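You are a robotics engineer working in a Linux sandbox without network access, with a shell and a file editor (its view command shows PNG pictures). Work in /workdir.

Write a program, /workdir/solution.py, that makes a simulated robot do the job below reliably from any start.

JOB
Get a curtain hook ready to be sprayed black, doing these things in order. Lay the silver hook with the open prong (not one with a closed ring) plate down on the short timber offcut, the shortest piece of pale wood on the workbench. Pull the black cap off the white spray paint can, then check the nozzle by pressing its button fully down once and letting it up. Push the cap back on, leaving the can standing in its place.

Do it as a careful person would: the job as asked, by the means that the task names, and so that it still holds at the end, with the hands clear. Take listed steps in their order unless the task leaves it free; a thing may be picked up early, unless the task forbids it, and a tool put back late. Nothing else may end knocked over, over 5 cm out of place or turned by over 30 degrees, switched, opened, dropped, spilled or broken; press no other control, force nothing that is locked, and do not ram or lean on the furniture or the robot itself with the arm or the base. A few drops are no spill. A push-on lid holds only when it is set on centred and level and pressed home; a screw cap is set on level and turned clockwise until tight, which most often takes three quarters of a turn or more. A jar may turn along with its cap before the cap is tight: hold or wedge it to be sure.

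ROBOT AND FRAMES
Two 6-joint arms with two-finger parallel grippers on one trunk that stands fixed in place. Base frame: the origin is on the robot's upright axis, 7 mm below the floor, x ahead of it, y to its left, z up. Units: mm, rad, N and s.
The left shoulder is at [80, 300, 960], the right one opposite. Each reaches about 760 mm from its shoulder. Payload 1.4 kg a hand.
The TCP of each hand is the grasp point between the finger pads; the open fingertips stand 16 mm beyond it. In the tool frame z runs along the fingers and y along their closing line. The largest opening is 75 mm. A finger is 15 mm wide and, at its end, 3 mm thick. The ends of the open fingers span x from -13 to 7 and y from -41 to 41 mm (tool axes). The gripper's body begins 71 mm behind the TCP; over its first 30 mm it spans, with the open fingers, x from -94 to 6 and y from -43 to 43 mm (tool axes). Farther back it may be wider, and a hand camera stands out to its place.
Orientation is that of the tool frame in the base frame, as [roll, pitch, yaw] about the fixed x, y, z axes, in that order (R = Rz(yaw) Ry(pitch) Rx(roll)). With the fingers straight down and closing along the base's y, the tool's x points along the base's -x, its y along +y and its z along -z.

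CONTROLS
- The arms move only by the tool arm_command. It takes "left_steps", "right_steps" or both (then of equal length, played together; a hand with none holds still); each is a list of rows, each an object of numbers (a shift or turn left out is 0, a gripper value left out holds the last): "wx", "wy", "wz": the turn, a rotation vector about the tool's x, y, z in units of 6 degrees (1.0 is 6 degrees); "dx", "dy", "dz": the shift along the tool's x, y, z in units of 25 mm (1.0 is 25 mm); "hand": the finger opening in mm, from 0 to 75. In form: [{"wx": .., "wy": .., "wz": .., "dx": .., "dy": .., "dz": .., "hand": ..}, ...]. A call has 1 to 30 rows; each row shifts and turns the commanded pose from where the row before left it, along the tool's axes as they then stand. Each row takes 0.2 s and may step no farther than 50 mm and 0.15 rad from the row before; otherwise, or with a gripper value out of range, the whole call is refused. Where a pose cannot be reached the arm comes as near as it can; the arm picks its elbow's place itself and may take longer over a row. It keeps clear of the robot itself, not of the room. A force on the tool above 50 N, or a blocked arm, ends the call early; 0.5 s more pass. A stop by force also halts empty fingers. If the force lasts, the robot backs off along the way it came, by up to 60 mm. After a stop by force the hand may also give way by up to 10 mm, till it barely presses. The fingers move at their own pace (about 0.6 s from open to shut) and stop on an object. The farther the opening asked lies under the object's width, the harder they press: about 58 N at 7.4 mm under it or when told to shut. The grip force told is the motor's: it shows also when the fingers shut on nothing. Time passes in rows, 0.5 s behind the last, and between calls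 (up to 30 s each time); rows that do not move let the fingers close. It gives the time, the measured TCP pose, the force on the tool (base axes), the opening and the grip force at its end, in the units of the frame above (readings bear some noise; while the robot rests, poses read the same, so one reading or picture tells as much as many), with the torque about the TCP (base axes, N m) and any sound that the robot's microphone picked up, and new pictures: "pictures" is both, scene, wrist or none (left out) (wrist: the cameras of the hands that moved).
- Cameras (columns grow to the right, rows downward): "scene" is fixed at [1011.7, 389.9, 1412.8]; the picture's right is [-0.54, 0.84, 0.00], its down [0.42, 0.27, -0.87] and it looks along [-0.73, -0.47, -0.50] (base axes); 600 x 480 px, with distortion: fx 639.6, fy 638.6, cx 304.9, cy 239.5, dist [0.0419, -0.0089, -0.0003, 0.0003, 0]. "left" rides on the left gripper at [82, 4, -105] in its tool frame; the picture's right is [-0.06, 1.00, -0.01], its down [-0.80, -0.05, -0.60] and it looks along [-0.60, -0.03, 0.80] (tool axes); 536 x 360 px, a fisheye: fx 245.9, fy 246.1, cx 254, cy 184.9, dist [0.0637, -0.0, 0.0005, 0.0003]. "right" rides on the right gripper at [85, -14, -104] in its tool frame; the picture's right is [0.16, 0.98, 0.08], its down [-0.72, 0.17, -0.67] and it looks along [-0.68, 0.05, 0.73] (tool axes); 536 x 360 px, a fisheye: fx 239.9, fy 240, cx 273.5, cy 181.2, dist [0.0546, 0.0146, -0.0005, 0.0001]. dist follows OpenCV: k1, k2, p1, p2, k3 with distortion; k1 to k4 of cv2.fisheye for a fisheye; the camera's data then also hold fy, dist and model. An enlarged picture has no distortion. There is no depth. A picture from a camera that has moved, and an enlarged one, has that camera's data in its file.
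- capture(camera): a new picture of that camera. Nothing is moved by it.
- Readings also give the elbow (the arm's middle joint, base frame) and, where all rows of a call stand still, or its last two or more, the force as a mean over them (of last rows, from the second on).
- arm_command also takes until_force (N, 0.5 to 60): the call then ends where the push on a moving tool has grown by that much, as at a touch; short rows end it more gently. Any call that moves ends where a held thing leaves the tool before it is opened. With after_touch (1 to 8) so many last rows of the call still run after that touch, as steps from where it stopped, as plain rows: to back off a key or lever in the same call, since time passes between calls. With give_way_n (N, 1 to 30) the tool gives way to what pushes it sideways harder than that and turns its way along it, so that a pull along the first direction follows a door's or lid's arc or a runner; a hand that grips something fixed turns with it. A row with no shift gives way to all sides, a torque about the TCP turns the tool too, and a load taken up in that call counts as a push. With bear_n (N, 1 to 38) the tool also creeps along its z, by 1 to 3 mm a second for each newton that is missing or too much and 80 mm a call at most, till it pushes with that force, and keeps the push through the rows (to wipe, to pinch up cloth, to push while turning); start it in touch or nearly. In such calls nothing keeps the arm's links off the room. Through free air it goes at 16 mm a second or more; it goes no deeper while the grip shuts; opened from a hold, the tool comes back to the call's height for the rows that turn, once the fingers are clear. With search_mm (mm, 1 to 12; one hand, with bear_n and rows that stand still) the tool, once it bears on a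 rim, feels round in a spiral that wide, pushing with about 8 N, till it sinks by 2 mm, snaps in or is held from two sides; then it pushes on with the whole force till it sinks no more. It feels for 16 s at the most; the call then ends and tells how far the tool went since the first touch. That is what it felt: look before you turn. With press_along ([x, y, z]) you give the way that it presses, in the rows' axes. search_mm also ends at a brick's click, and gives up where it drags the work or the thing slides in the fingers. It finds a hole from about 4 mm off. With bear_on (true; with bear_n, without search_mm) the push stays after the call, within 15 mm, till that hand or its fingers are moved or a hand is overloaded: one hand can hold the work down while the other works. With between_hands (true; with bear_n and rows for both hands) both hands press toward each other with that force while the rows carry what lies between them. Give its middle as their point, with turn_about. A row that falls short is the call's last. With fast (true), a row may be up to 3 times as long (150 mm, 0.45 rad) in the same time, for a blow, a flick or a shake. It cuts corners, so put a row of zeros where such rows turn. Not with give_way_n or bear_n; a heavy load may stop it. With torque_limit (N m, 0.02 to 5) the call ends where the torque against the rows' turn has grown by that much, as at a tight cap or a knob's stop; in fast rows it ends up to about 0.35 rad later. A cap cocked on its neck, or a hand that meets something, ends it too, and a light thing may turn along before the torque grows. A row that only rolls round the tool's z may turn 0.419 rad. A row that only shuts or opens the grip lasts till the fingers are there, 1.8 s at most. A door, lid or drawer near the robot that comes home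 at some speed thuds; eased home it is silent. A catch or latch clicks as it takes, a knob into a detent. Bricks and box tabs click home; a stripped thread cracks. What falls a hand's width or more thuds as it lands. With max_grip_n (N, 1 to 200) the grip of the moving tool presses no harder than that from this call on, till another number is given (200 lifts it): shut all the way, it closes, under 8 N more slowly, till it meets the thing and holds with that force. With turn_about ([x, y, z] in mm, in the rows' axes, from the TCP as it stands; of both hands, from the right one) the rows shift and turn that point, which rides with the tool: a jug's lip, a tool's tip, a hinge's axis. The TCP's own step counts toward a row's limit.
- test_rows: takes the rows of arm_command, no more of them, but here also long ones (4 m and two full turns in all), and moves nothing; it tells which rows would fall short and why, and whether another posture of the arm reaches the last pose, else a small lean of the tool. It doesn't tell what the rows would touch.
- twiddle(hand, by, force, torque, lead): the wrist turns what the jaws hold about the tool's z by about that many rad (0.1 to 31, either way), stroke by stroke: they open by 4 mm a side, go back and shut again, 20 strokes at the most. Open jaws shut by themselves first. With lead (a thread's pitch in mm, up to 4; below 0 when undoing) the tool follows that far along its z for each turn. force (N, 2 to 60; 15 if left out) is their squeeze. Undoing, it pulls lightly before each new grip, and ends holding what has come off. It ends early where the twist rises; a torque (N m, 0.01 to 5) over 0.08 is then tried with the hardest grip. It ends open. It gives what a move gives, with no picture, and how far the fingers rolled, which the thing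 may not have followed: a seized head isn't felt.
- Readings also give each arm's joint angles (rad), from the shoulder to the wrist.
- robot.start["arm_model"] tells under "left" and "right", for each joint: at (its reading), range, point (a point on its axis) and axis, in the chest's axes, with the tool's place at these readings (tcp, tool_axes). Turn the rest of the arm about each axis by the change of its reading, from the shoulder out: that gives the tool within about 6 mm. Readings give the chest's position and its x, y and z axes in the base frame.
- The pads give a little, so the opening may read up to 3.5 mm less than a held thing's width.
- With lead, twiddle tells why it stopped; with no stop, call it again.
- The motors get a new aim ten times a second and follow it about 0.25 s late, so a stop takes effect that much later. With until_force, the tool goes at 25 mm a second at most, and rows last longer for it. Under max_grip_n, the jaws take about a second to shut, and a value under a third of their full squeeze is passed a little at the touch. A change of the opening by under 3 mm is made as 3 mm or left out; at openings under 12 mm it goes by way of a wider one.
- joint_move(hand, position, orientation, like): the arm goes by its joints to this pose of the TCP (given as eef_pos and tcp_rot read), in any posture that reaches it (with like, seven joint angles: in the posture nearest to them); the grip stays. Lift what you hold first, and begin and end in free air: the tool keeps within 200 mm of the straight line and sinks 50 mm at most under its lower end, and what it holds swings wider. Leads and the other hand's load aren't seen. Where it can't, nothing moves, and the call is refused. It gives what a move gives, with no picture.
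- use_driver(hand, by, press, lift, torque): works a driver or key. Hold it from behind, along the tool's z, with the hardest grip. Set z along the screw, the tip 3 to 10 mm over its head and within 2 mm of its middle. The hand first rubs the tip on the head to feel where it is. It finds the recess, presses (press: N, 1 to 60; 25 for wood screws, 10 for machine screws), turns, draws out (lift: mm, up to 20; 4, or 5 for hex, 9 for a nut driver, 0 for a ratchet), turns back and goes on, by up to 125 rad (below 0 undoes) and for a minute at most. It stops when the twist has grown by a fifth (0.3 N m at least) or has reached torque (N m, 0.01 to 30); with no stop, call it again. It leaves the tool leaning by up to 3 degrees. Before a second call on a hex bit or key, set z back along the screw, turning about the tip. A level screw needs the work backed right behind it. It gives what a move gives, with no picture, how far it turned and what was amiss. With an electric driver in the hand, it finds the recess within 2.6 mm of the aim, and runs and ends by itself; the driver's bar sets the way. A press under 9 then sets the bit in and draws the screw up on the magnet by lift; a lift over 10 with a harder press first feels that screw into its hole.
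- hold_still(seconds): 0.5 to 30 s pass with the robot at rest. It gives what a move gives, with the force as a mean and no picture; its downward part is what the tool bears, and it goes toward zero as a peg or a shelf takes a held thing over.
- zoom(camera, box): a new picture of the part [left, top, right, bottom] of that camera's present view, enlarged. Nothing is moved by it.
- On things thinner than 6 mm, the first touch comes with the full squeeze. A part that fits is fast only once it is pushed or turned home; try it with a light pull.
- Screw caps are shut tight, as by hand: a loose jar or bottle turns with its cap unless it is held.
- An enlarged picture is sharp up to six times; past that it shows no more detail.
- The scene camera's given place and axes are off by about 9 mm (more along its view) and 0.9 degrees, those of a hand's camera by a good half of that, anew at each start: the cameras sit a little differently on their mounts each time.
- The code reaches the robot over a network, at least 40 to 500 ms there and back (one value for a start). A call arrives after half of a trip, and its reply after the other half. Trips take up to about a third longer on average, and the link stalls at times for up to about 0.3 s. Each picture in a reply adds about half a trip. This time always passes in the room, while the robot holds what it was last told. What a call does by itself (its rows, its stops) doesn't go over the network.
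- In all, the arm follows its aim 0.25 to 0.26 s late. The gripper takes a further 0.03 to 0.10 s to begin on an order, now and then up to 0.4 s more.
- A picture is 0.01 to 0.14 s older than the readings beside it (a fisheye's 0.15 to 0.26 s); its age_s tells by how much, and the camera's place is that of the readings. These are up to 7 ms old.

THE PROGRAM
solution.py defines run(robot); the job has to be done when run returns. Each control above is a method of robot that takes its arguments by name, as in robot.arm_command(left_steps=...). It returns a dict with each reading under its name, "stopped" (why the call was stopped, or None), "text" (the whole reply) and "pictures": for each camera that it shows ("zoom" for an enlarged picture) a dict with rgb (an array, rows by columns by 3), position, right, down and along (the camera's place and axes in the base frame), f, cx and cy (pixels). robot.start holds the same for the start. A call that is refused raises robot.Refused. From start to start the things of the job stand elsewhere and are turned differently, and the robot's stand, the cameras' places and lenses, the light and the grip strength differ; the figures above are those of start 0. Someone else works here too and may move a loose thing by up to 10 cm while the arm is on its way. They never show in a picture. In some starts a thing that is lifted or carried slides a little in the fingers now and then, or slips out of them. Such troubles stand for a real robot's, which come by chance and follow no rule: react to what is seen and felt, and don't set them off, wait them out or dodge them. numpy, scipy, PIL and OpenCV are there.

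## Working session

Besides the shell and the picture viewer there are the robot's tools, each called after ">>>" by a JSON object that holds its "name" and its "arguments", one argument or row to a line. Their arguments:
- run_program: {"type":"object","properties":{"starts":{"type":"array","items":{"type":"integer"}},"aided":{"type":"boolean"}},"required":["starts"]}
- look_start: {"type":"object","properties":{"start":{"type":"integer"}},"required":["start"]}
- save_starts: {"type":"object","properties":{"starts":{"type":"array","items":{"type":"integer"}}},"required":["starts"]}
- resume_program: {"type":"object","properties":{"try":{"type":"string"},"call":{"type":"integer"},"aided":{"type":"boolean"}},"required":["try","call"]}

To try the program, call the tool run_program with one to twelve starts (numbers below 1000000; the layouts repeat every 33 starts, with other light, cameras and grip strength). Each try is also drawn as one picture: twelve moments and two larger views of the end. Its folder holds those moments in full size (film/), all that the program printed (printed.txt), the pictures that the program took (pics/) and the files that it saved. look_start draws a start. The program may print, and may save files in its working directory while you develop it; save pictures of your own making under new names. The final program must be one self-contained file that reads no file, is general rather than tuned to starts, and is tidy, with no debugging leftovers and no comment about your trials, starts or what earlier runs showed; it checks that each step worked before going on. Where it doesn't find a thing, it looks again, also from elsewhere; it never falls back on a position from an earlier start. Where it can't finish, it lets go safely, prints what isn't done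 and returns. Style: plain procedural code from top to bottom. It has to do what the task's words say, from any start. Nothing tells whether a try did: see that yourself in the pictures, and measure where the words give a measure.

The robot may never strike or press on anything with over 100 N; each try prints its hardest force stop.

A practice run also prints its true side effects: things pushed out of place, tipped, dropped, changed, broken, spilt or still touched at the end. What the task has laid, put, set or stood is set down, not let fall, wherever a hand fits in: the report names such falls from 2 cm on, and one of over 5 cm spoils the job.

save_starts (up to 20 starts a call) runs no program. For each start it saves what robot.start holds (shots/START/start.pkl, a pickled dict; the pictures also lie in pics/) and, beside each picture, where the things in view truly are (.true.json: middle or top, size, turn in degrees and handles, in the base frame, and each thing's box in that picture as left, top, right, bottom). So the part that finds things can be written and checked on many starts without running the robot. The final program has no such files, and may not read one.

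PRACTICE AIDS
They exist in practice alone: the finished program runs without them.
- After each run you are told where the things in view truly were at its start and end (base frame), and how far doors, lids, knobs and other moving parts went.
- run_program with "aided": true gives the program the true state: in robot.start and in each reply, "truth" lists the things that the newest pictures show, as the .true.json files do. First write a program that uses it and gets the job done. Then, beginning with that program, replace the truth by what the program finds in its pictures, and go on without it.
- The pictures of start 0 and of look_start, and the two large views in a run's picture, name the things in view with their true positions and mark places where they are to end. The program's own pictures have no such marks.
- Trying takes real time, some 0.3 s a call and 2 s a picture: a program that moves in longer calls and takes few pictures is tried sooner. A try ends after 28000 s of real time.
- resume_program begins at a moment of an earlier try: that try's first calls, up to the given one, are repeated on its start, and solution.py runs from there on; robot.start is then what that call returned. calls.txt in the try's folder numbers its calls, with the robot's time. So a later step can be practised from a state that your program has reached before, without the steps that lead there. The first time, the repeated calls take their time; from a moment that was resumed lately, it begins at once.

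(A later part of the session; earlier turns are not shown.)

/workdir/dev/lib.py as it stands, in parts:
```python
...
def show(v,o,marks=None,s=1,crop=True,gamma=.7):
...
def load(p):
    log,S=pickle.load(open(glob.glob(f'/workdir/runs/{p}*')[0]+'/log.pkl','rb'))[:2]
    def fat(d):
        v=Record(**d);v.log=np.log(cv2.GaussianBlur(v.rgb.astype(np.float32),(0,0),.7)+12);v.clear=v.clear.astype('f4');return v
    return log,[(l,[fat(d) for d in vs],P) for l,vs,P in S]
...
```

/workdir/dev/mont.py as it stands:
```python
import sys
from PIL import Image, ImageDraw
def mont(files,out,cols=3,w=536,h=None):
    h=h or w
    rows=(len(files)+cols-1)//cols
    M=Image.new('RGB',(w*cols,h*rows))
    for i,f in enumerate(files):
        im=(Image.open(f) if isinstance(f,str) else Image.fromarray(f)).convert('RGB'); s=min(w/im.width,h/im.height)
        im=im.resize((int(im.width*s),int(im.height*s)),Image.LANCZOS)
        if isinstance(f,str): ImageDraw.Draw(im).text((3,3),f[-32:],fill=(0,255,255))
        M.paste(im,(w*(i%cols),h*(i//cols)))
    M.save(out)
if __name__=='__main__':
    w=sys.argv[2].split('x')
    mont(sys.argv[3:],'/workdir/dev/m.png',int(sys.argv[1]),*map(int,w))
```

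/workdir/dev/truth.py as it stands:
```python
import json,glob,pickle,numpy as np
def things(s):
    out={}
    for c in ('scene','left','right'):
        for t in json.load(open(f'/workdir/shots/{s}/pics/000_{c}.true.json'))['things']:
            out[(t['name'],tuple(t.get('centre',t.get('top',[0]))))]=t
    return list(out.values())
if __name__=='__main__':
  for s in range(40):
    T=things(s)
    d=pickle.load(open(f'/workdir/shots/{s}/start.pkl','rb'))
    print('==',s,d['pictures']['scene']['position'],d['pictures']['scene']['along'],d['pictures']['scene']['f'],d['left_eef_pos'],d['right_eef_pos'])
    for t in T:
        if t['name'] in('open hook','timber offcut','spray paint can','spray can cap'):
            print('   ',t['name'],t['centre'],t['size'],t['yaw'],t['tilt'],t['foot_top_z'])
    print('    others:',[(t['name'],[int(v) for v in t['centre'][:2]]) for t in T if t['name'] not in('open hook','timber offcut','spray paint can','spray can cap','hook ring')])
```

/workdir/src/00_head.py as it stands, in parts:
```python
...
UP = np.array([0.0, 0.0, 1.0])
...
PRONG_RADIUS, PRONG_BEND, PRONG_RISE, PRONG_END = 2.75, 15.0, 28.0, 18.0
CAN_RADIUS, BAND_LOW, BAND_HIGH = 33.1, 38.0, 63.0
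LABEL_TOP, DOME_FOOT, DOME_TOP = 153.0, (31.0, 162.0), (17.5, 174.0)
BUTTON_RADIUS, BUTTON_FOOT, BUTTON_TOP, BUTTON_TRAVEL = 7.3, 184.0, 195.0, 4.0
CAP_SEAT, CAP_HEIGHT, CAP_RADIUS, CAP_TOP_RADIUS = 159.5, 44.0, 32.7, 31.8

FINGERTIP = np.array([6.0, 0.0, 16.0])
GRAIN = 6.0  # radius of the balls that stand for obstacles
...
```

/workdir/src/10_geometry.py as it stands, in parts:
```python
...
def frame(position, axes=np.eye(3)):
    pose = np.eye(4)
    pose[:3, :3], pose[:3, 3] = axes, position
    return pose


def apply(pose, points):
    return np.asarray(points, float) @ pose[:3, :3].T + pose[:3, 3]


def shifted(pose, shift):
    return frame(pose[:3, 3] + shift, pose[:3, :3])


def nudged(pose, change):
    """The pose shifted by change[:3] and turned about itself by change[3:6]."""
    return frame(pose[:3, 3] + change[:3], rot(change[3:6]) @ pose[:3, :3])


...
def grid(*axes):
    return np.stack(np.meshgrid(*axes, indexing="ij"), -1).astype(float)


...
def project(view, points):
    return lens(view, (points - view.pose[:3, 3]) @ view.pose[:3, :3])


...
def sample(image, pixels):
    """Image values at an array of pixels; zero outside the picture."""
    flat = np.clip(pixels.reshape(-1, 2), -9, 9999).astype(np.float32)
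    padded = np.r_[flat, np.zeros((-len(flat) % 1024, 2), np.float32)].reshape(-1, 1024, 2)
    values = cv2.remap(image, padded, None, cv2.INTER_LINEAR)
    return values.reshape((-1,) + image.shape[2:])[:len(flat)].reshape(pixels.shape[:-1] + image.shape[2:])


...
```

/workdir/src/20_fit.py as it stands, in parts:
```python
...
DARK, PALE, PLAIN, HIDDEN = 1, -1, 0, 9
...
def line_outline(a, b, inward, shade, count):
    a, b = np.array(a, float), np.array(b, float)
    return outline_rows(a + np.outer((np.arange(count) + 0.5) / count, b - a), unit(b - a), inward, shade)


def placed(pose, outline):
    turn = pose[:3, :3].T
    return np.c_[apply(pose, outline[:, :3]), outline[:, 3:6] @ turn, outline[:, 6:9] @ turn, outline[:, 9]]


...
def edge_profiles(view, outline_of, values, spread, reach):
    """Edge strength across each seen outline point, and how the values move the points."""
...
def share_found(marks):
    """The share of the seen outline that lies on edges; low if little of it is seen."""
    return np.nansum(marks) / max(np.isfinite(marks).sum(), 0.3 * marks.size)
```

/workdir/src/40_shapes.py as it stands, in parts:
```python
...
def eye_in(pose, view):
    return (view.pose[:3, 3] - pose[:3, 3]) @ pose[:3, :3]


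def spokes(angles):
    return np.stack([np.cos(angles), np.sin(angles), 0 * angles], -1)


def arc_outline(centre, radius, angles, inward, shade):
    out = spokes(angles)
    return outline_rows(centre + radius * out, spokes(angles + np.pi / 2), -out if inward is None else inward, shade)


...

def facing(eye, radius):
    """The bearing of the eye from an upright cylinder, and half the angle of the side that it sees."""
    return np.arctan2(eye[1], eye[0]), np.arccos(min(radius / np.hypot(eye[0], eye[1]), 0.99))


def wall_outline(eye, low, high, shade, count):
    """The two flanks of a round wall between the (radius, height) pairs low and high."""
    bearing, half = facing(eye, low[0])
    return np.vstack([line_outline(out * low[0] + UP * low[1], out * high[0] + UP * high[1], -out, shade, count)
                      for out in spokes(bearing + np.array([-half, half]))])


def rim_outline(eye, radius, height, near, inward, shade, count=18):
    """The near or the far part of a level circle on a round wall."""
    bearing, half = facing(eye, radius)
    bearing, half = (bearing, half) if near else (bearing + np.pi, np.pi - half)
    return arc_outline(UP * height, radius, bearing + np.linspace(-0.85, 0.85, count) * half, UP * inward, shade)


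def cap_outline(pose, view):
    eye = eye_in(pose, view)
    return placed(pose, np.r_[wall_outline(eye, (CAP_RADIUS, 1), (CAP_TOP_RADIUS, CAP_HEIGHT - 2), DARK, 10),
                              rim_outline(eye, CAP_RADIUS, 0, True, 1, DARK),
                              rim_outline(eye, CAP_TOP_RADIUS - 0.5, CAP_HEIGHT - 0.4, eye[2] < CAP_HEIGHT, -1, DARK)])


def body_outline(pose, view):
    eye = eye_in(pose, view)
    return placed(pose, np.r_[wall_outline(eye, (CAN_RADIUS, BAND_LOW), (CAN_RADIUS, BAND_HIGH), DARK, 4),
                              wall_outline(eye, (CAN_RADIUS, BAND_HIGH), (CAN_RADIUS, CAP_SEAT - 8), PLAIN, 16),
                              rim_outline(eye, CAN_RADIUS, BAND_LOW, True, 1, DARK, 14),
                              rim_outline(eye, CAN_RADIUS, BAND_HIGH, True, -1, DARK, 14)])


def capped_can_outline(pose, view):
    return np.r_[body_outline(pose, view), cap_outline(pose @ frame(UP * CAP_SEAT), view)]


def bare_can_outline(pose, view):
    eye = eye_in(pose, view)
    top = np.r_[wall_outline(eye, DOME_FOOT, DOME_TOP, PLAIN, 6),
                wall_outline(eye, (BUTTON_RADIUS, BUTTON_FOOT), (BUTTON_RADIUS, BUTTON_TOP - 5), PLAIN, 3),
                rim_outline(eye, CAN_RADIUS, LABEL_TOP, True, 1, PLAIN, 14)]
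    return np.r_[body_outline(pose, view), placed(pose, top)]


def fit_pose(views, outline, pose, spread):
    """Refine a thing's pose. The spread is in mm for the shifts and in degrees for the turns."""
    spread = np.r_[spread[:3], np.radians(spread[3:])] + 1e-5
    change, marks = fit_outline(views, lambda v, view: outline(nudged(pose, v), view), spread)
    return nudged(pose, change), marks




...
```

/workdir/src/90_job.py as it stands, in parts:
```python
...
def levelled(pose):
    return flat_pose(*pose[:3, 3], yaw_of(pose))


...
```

View /workdir/dev/m.png

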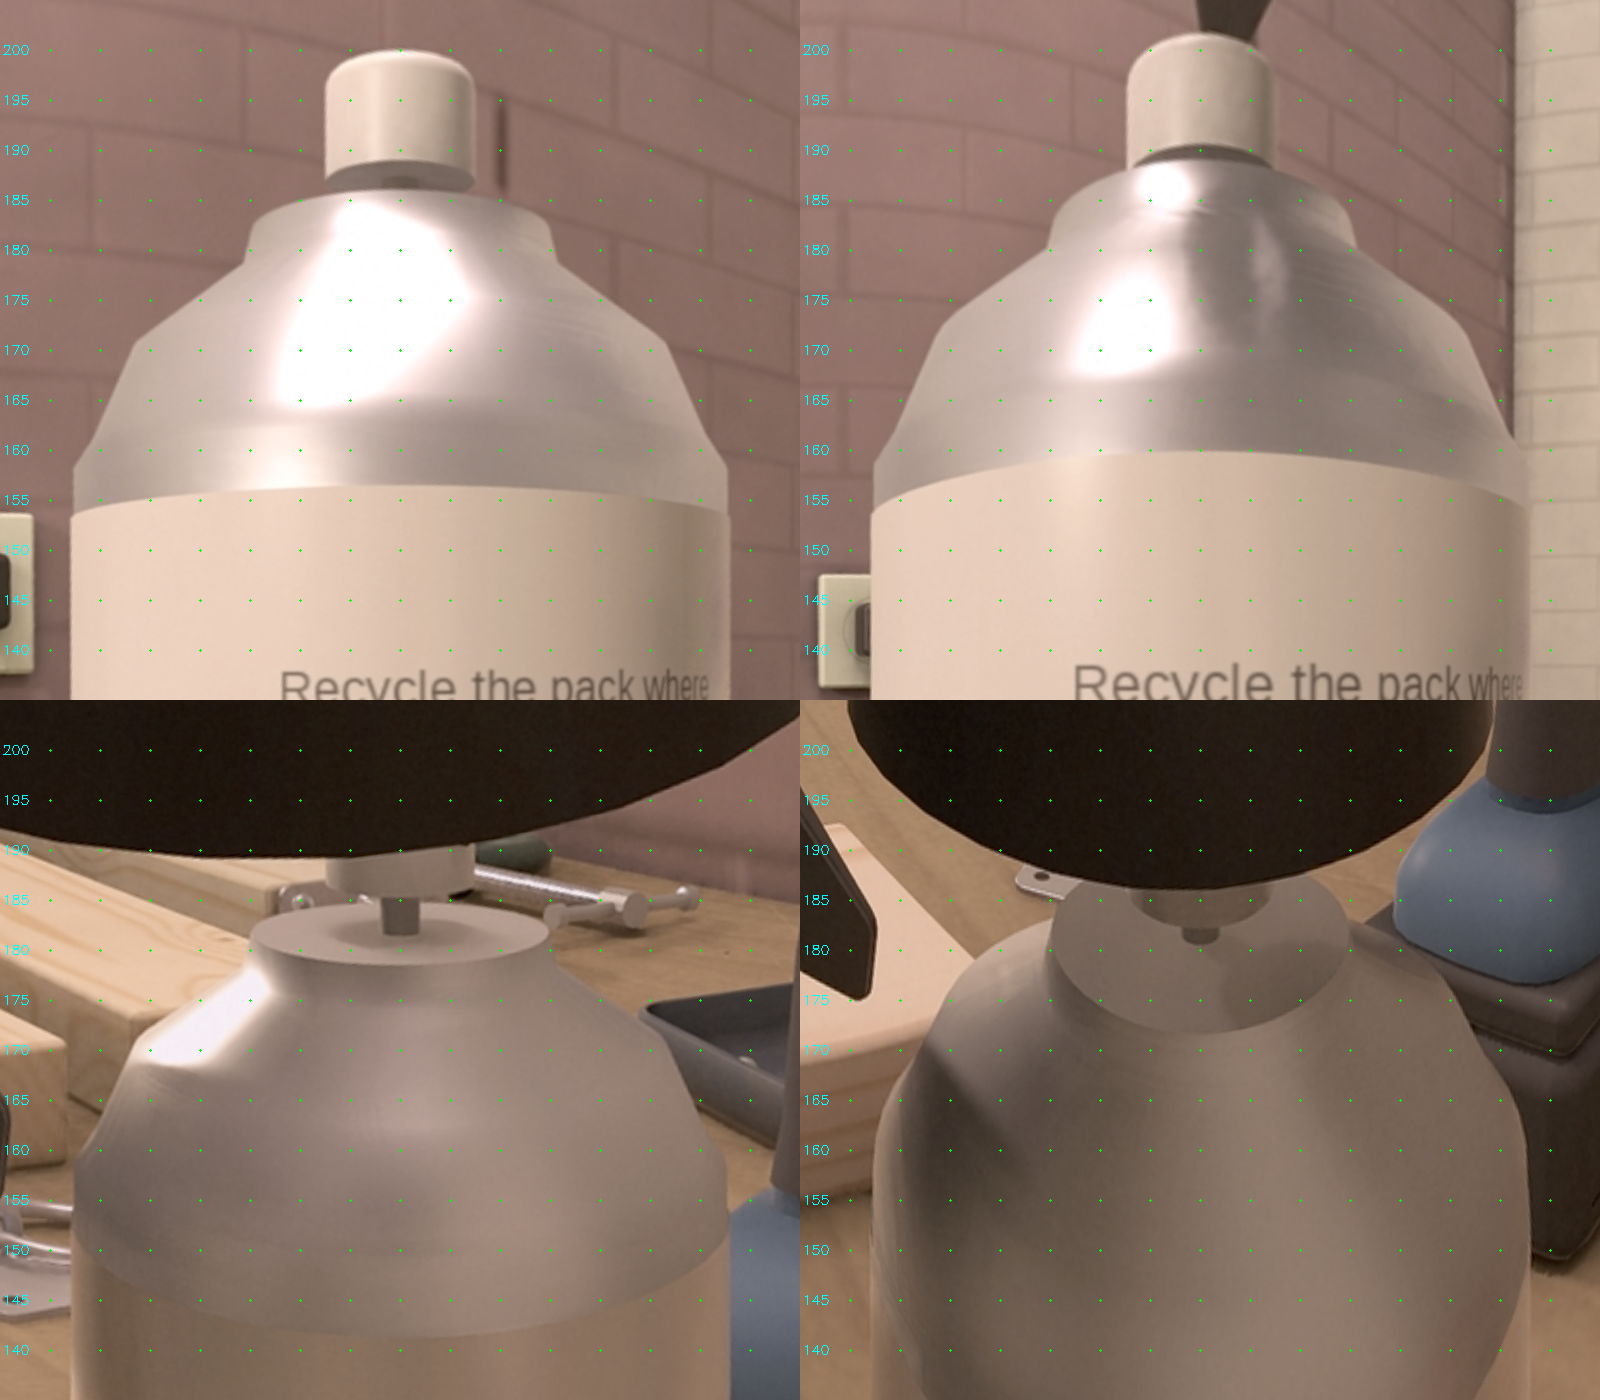

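```bash
cd /workdir/dev
cat > t15.py <<'E'
from lib import *
ims=[]
def flank(pose,view):
    eye=eye_in(pose,view)
    return placed(pose,np.r_[wall_outline(eye,(33,40),(33,148),PLAIN,40),rim_outline(eye,33,150,True,1,PLAIN,30),rim_outline(eye,33,62,True,-1,DARK,10)])
for run,i,z0 in (('011_start12',11,210),('011_start12',14,210),('011_start31',10,210),('011_start12',17,210),('011_start12',20,210),('011_start12',11,90)):
    log,S=load(run)
    l,V,P=S[i];v=V[0]
    if l=='cap': P=P@frame(-CAP_SEAT*UP+0*UP);m=np.ones(3)
    else: P,m=fit_pose(V,flank,P,[2,2,1.5,.5,.5,0])
    print(i,P[:3,3],np.degrees(P[:2,2]),share_found(m),eye_in(P,v))
    eye=eye_in(P,v);b=np.arctan2(eye[1],eye[0])
    g=grid(np.arange(z0,z0-70,-.1),np.arange(-40,40,.1))
    r=g[...,1];half=np.arccos(abs(r)/np.hypot(*eye[:2]))
    pts=abs(r)[...,None]*spokes(b+np.sign(r)*half)+g[...,:1]*UP
    im=sample((255*(v.rgb/255.)**.55).astype('u1'),project(v,apply(P,pts))).copy()
    for z in range(z0-65,z0,5):
        for x in range(-35,40,5): cv2.circle(im,(int((x+40)*10),int((z0-z)*10)),1,(0,255,0),-1)
        cv2.putText(im,str(z),(2,int((z0-z)*10)+4),0,.45,(0,255,255))
    ims.append(im)
mont(ims,'m.png',3,640,560)
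E
python3 t15.py && echo done
```

```text
11 [ 552.01 -261.77  805.48] [0.76 0.75] 0.9666666666666667 [-135.63  128.1    68.67]
14 [ 551.84 -260.17  803.49] [1.07 0.4 ] 0.8833333333333333 [-97.05  96.86  50.56]
10 [ 529.16 -133.57  812.62] [0.45 0.25] 0.8416666666666667 [-84.69 161.04  77.84]
17 [ 554.37 -256.82  795.18] [ 0.03 -0.1 ] 1.0 [-103.79 -136.19  258.39]
20 [ 554.88 -257.15  794.68] [-0.   -0.01] 1.0 [ -79.33 -110.77  217.78]
11 [ 552.01 -261.77  805.48] [0.76 0.75] 0.9666666666666667 [-135.63  128.1    68.67]
done
```

View /workdir/dev/m.png

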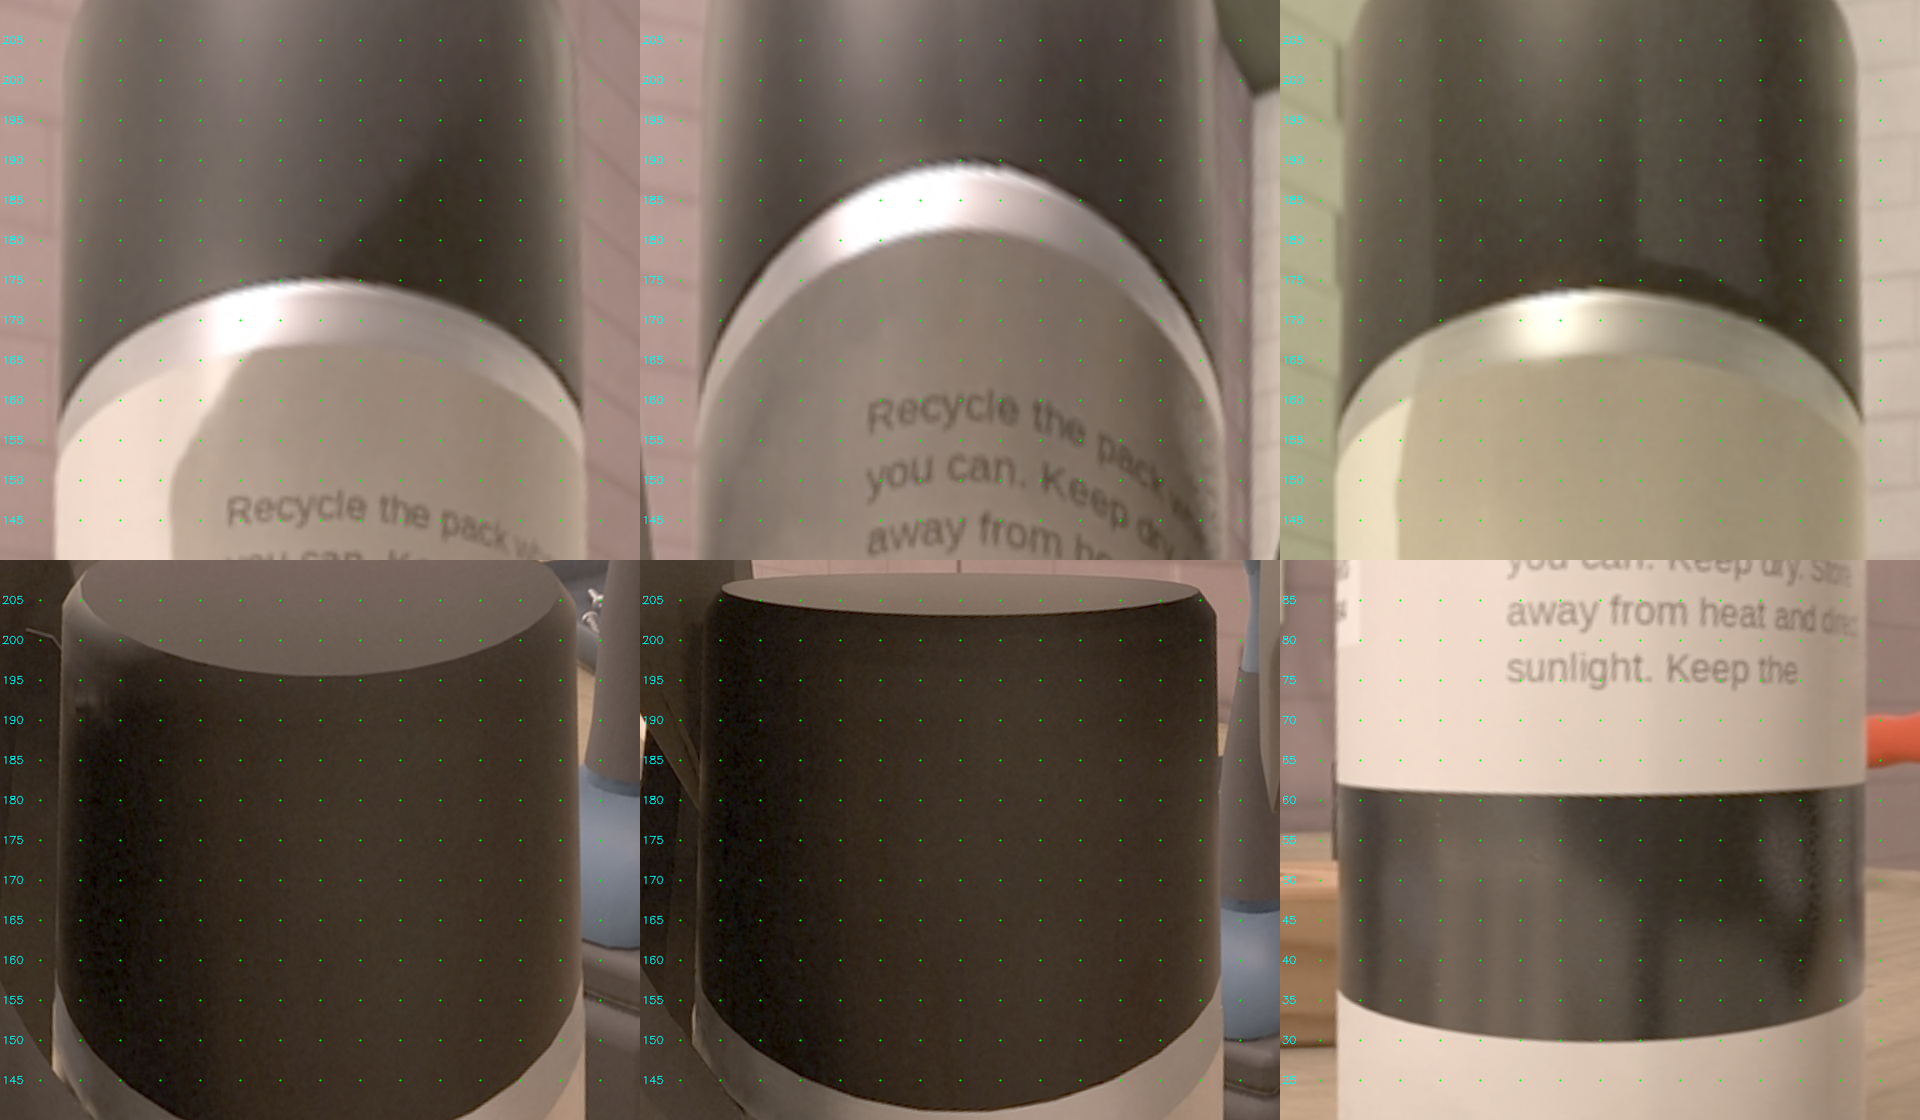

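```bash
cd /workdir && python3 - <<'E'
p='src/00_head.py';s=open(p).read()
a=s.index('CAN_RADIUS, BAND_LOW');b=s.index('FINGERTIP')
s=s[:a]+'''CAN_RADIUS, BAND_LOW, BAND_HIGH, LABEL_TOP = 33.0, 36.0, 62.0, 150.0
DOME = np.array([(32.8, 150.0), (32.8, 155.0), (30.6, 158.0), (26.6, 167.5), (15.5, 175.3), (15.0, 179.0)])  # radius, height
BUTTON_RADIUS, BUTTON_FOOT, BUTTON_TOP, BUTTON_TRAVEL = 7.5, 184.0, 195.0, 4.0
CAP_SEAT, CAP_HEIGHT, CAP_RADIUS = 157.0, 47.0, 32.7
CAP_WALL = np.array([(CAP_RADIUS, 0.0), (31.9, 44.0), (30.0, CAP_HEIGHT)])

'''+s[b:]
open(p,'w').write(s)
p='src/40_shapes.py';s=open(p).read()
a=s.index('def facing');b=s.index('def fit_pose')
s=s[:a]+'''def facing(eye, radius):
    """The bearing of the eye from an upright cylinder, and half the angle of the side that it sees."""
    return np.arctan2(eye[1], eye[0]), np.arccos(np.clip(radius / np.hypot(eye[0], eye[1]), -0.99, 0.99))


def wall_outline(eye, low, high, shade, count):
    """The two flanks of a round wall between the (radius, height) pairs low and high."""
    bearing, half = facing(eye, low[0] + (high[0] - low[0]) * (eye[2] - low[1]) / (high[1] - low[1]))
    return np.vstack([line_outline(out * low[0] + UP * low[1], out * high[0] + UP * high[1], -out, shade, count)
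                      for out in spokes(bearing + np.array([-half, half]))])


def rim_outline(eye, radius, height, near, inward, shade, count):
    """The near or the far part of a level circle on a round wall."""
    bearing, half = facing(eye, radius)
    bearing, half = (bearing, half) if near else (bearing + np.pi, np.pi - half)
    return arc_outline(UP * height, radius, bearing + np.linspace(-0.85, 0.85, count) * half, UP * inward, shade)


def hidden_if(hidden, outline):
    outline[:, 9] = np.where(hidden, HIDDEN, outline[:, 9])
    return outline


def cap_outline(pose, view):
    eye = eye_in(pose, view)
    above = eye[2] > CAP_HEIGHT
    top = CAP_WALL[2] if above or np.hypot(eye[0], eye[1]) > 32 + 0.63 * (44 - eye[2]) else CAP_WALL[1]
    far = rim_outline(eye, *top, False, -1, PLAIN, 14) if above else rim_outline(eye, *CAP_WALL[0], False, 1, PLAIN, 14)
    return placed(pose, np.r_[wall_outline(eye, CAP_WALL[0], CAP_WALL[1], PLAIN, 10),
                              rim_outline(eye, *CAP_WALL[0], True, 1, DARK, 18),
                              rim_outline(eye, *top, True, -1, PLAIN, 14), hidden_if(not above, far)])


def body_outline(eye):
    return np.r_[wall_outline(eye, (CAN_RADIUS, BAND_LOW), (CAN_RADIUS, LABEL_TOP + 5), PLAIN, 20),
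                 rim_outline(eye, CAN_RADIUS, BAND_LOW, True, 1, DARK, 10),
                 rim_outline(eye, CAN_RADIUS, BAND_HIGH, True, -1, DARK, 10),
                 rim_outline(eye, CAN_RADIUS, LABEL_TOP, True, 1, PLAIN, 12)]


def capped_can_outline(pose, view):
    return np.r_[placed(pose, body_outline(eye_in(pose, view))), cap_outline(pose @ frame(UP * CAP_SEAT), view)]


def neck_outline(pose, view):
    """The uncapped can without its button."""
    eye = eye_in(pose, view)
    sides = facing(eye, 0)[0] + np.radians(np.linspace(-125, 125, 20))
    return placed(pose, np.r_[body_outline(eye), wall_outline(eye, DOME[2], DOME[3], PLAIN, 6),
                              arc_outline(UP * DOME[5, 1], DOME[5, 0], sides, None, PLAIN)])


def button_outline(pose, view):
    eye = eye_in(pose, view)
    return placed(pose, np.r_[wall_outline(eye, (BUTTON_RADIUS, BUTTON_FOOT), (BUTTON_RADIUS, BUTTON_TOP - 1), PLAIN, 6),
                              rim_outline(eye, BUTTON_RADIUS, BUTTON_FOOT, True, 1, PLAIN, 10),
                              rim_outline(eye, BUTTON_RADIUS - 0.7, BUTTON_TOP, eye[2] < BUTTON_TOP, -1, PLAIN, 8)])


def bare_can_outline(pose, view):
    return np.r_[neck_outline(pose, view), button_outline(pose, view)]


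'''+s[b:]
open(p,'w').write(s)
E
cd dev; cat > t16.py <<'E'
from lib import *
import lib
D=[]
for run in ('011_start12','011_start31'):
    log,S=load(run)
    for i,(l,V,P) in enumerate(S):
        if l=='can': D.append((run,i,V,levelled(P),'capped_can_outline'))
        if l=='cap' and not(run=='011_start12' and i==21): D.append((run,i,V,shifted(levelled(P),-157*UP),'capped_can_outline'))
        if l=='peek' and i in(22,23,24,26,27,28,30): D.append((run,i,V,shifted(levelled(P),0*UP),'bare_can_outline'))
ims=[];E=[]
for run,i,V,P,o in D:
    o=getattr(lib,o);Q,m=fit_pose(V,o,P,[4,4,4,.5,.5,0]);print(run,i,apply(Q,180*UP),np.degrees(Q[:2,2]),'%.2f'%share_found(m),np.isfinite(m).sum(),m.size)
    ims.append(show(V[0],o(Q,V[0]),m,crop=False));E.append((V,Q,o))
mont(ims[::2][:12],'m.png',4,450,450)
# joint refinement of the constants
names=['BAND_LOW','BAND_HIGH','CAP_SEAT','capr','midr','topr','toph','dome5z','dome5r','BUTTON_FOOT','BUTTON_TOP','BUTTON_RADIUS','d2r','d3r']
base=np.array([36,62,157,32.7,31.9,30,47,179,15,184,195,7.5,30.6,26.6])
def setc(c):
    for n,x in zip(names,c):
        if n.isupper(): setattr(lib,n,x)
    lib.CAP_WALL[:]=[(c[3],0),(c[4],c[6]-3),(c[5],c[6])];lib.DOME[5]=c[8],c[7];lib.DOME[2,0]=c[12];lib.DOME[3,0]=c[13]
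c=base.copy();n=len(c)
for it in range(6):
    H=np.eye(n)/1.;g=(base-c)/1.;sh=[]
    for k,(V,Q,o) in enumerate(E):
        setc(c);Q,m=fit_pose(V,o,Q,[1,1,1,.3,.3,0]);E[k]=(V,Q,o);sh.append(share_found(m))
        def f(v,view): setc(c+v[5:]);return o(nudged(Q,np.r_[v[:5],0]),view)
        st,sl,seen=edge_profiles(V[0],f,np.zeros(n+5),np.r_[1,1,1,.01,.01,np.ones(n)],5)
        rows=np.arange(len(st));pk=np.argmax(st[:,1:-1]*np.exp(-np.arange(-4,5)**2/20),1)+1;b,a,af=(st[rows,pk+j] for j in(-1,0,1))
        miss=pk-5+np.clip((af-b)/np.maximum(2*(2*a-b-af),1e-6),-1,1);w=(a/(a+.08))**2/(1+(miss/1.5)**2)**2
        N=sl.T@(sl*w[:,None]);r=sl.T@(w*miss);Ai=np.linalg.inv(N[:5,:5]+.01*np.eye(5))
        H+=N[5:,5:]-N[5:,:5]@Ai@N[:5,5:];g+=r[5:]-N[5:,:5]@Ai@r[:5]
    c=c+np.linalg.solve(H,g);print(np.mean(sh))
print(dict(zip(names,c.round(2))))
E
python3 t16.py | sed 's/np.float64//g'
```

```text
011_start12 11 [ 555.11 -260.44  985.8 ] [0.49 0.87] 0.86 124 138
011_start12 12 [ 554.56 -259.82  984.4 ] [0.48 0.85] 0.82 124 138
011_start12 13 [ 555.33 -259.3   985.36] [0.43 0.99] 0.81 124 138
011_start12 14 [ 555.74 -259.53  984.09] [0.7  0.75] 0.67 119 138
011_start12 15 [ 554.81 -259.22  984.7 ] [0.57 0.4 ] 0.79 95 138
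011_start12 16 [ 554.72 -257.67  978.95] [ 0.03 -0.02] 0.81 99 138
011_start12 17 [ 554.14 -257.31  977.84] [ 0.05 -0.05] 0.81 96 138
011_start12 18 [ 554.68 -257.27  978.77] [-0.06 -0.04] 0.81 97 138
011_start12 19 [ 554.97 -258.03  978.47] [-0.05 -0.09] 0.76 95 138
011_start12 20 [ 555.03 -256.95  977.  ] [ 0.13 -0.11] 0.82 85 138
011_start12 22 [ 554.19 -257.78  978.21] [ 0.27 -0.25] 0.69 95 134
011_start12 23 [ 554.25 -258.64  979.32] [0.17 0.02] 0.73 91 134
011_start12 24 [ 554.21 -259.77  979.82] [0.15 0.02] 0.71 89 134
011_start12 26 [ 554.03 -258.56  986.23] [0.88 0.51] 0.90 90 134
011_start12 27 [ 554.53 -257.78  984.3 ] [0.82 0.52] 0.72 83 134
011_start12 28 [ 554.52 -258.1   985.84] [0.64 0.71] 0.76 70 134
011_start12 30 [ 555.09 -260.71  979.9 ] [ 0.44 -0.16] 0.66 88 134
011_start31 10 [ 531.04 -133.79  992.74] [0.35 0.25] 0.84 124 138
011_start31 11 [ 530.19 -133.67  991.49] [0.49 0.1 ] 0.83 118 138
011_start31 12 [ 529.79 -133.59  992.41] [0.17 0.54] 0.85 124 138
011_start31 13 [ 529.9  -134.22  992.44] [0.34 0.25] 0.80 124 138
011_start31 14 [ 529.69 -134.22  992.61] [0.55 0.36] 0.78 104 138
011_start31 15 [ 530.26 -127.86  988.51] [ 0.68 -0.04] 0.81 108 138
011_start31 16 [ 530.09 -127.28  988.33] [0.72 0.06] 0.82 106 138
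011_start31 17 [ 530.46 -127.08  989.11] [ 0.6 -0.1] 0.82 105 138
0.7952702289342173
0.8258350200923057
0.8261820476374381
0.8244088746768179
0.8249152002501643
0.825637767411806
{'BAND_LOW': (37.04), 'BAND_HIGH': (62.48), 'CAP_SEAT': (156.69), 'capr': (32.34), 'midr': (31.85), 'topr': (29.68), 'toph': (46.7), 'dome5z': (178.77), 'dome5r': (14.93), 'BUTTON_FOOT': (183.64), 'BUTTON_TOP': (194.42), 'BUTTON_RADIUS': (7.44), 'd2r': (30.77), 'd3r': (26.52)}
```

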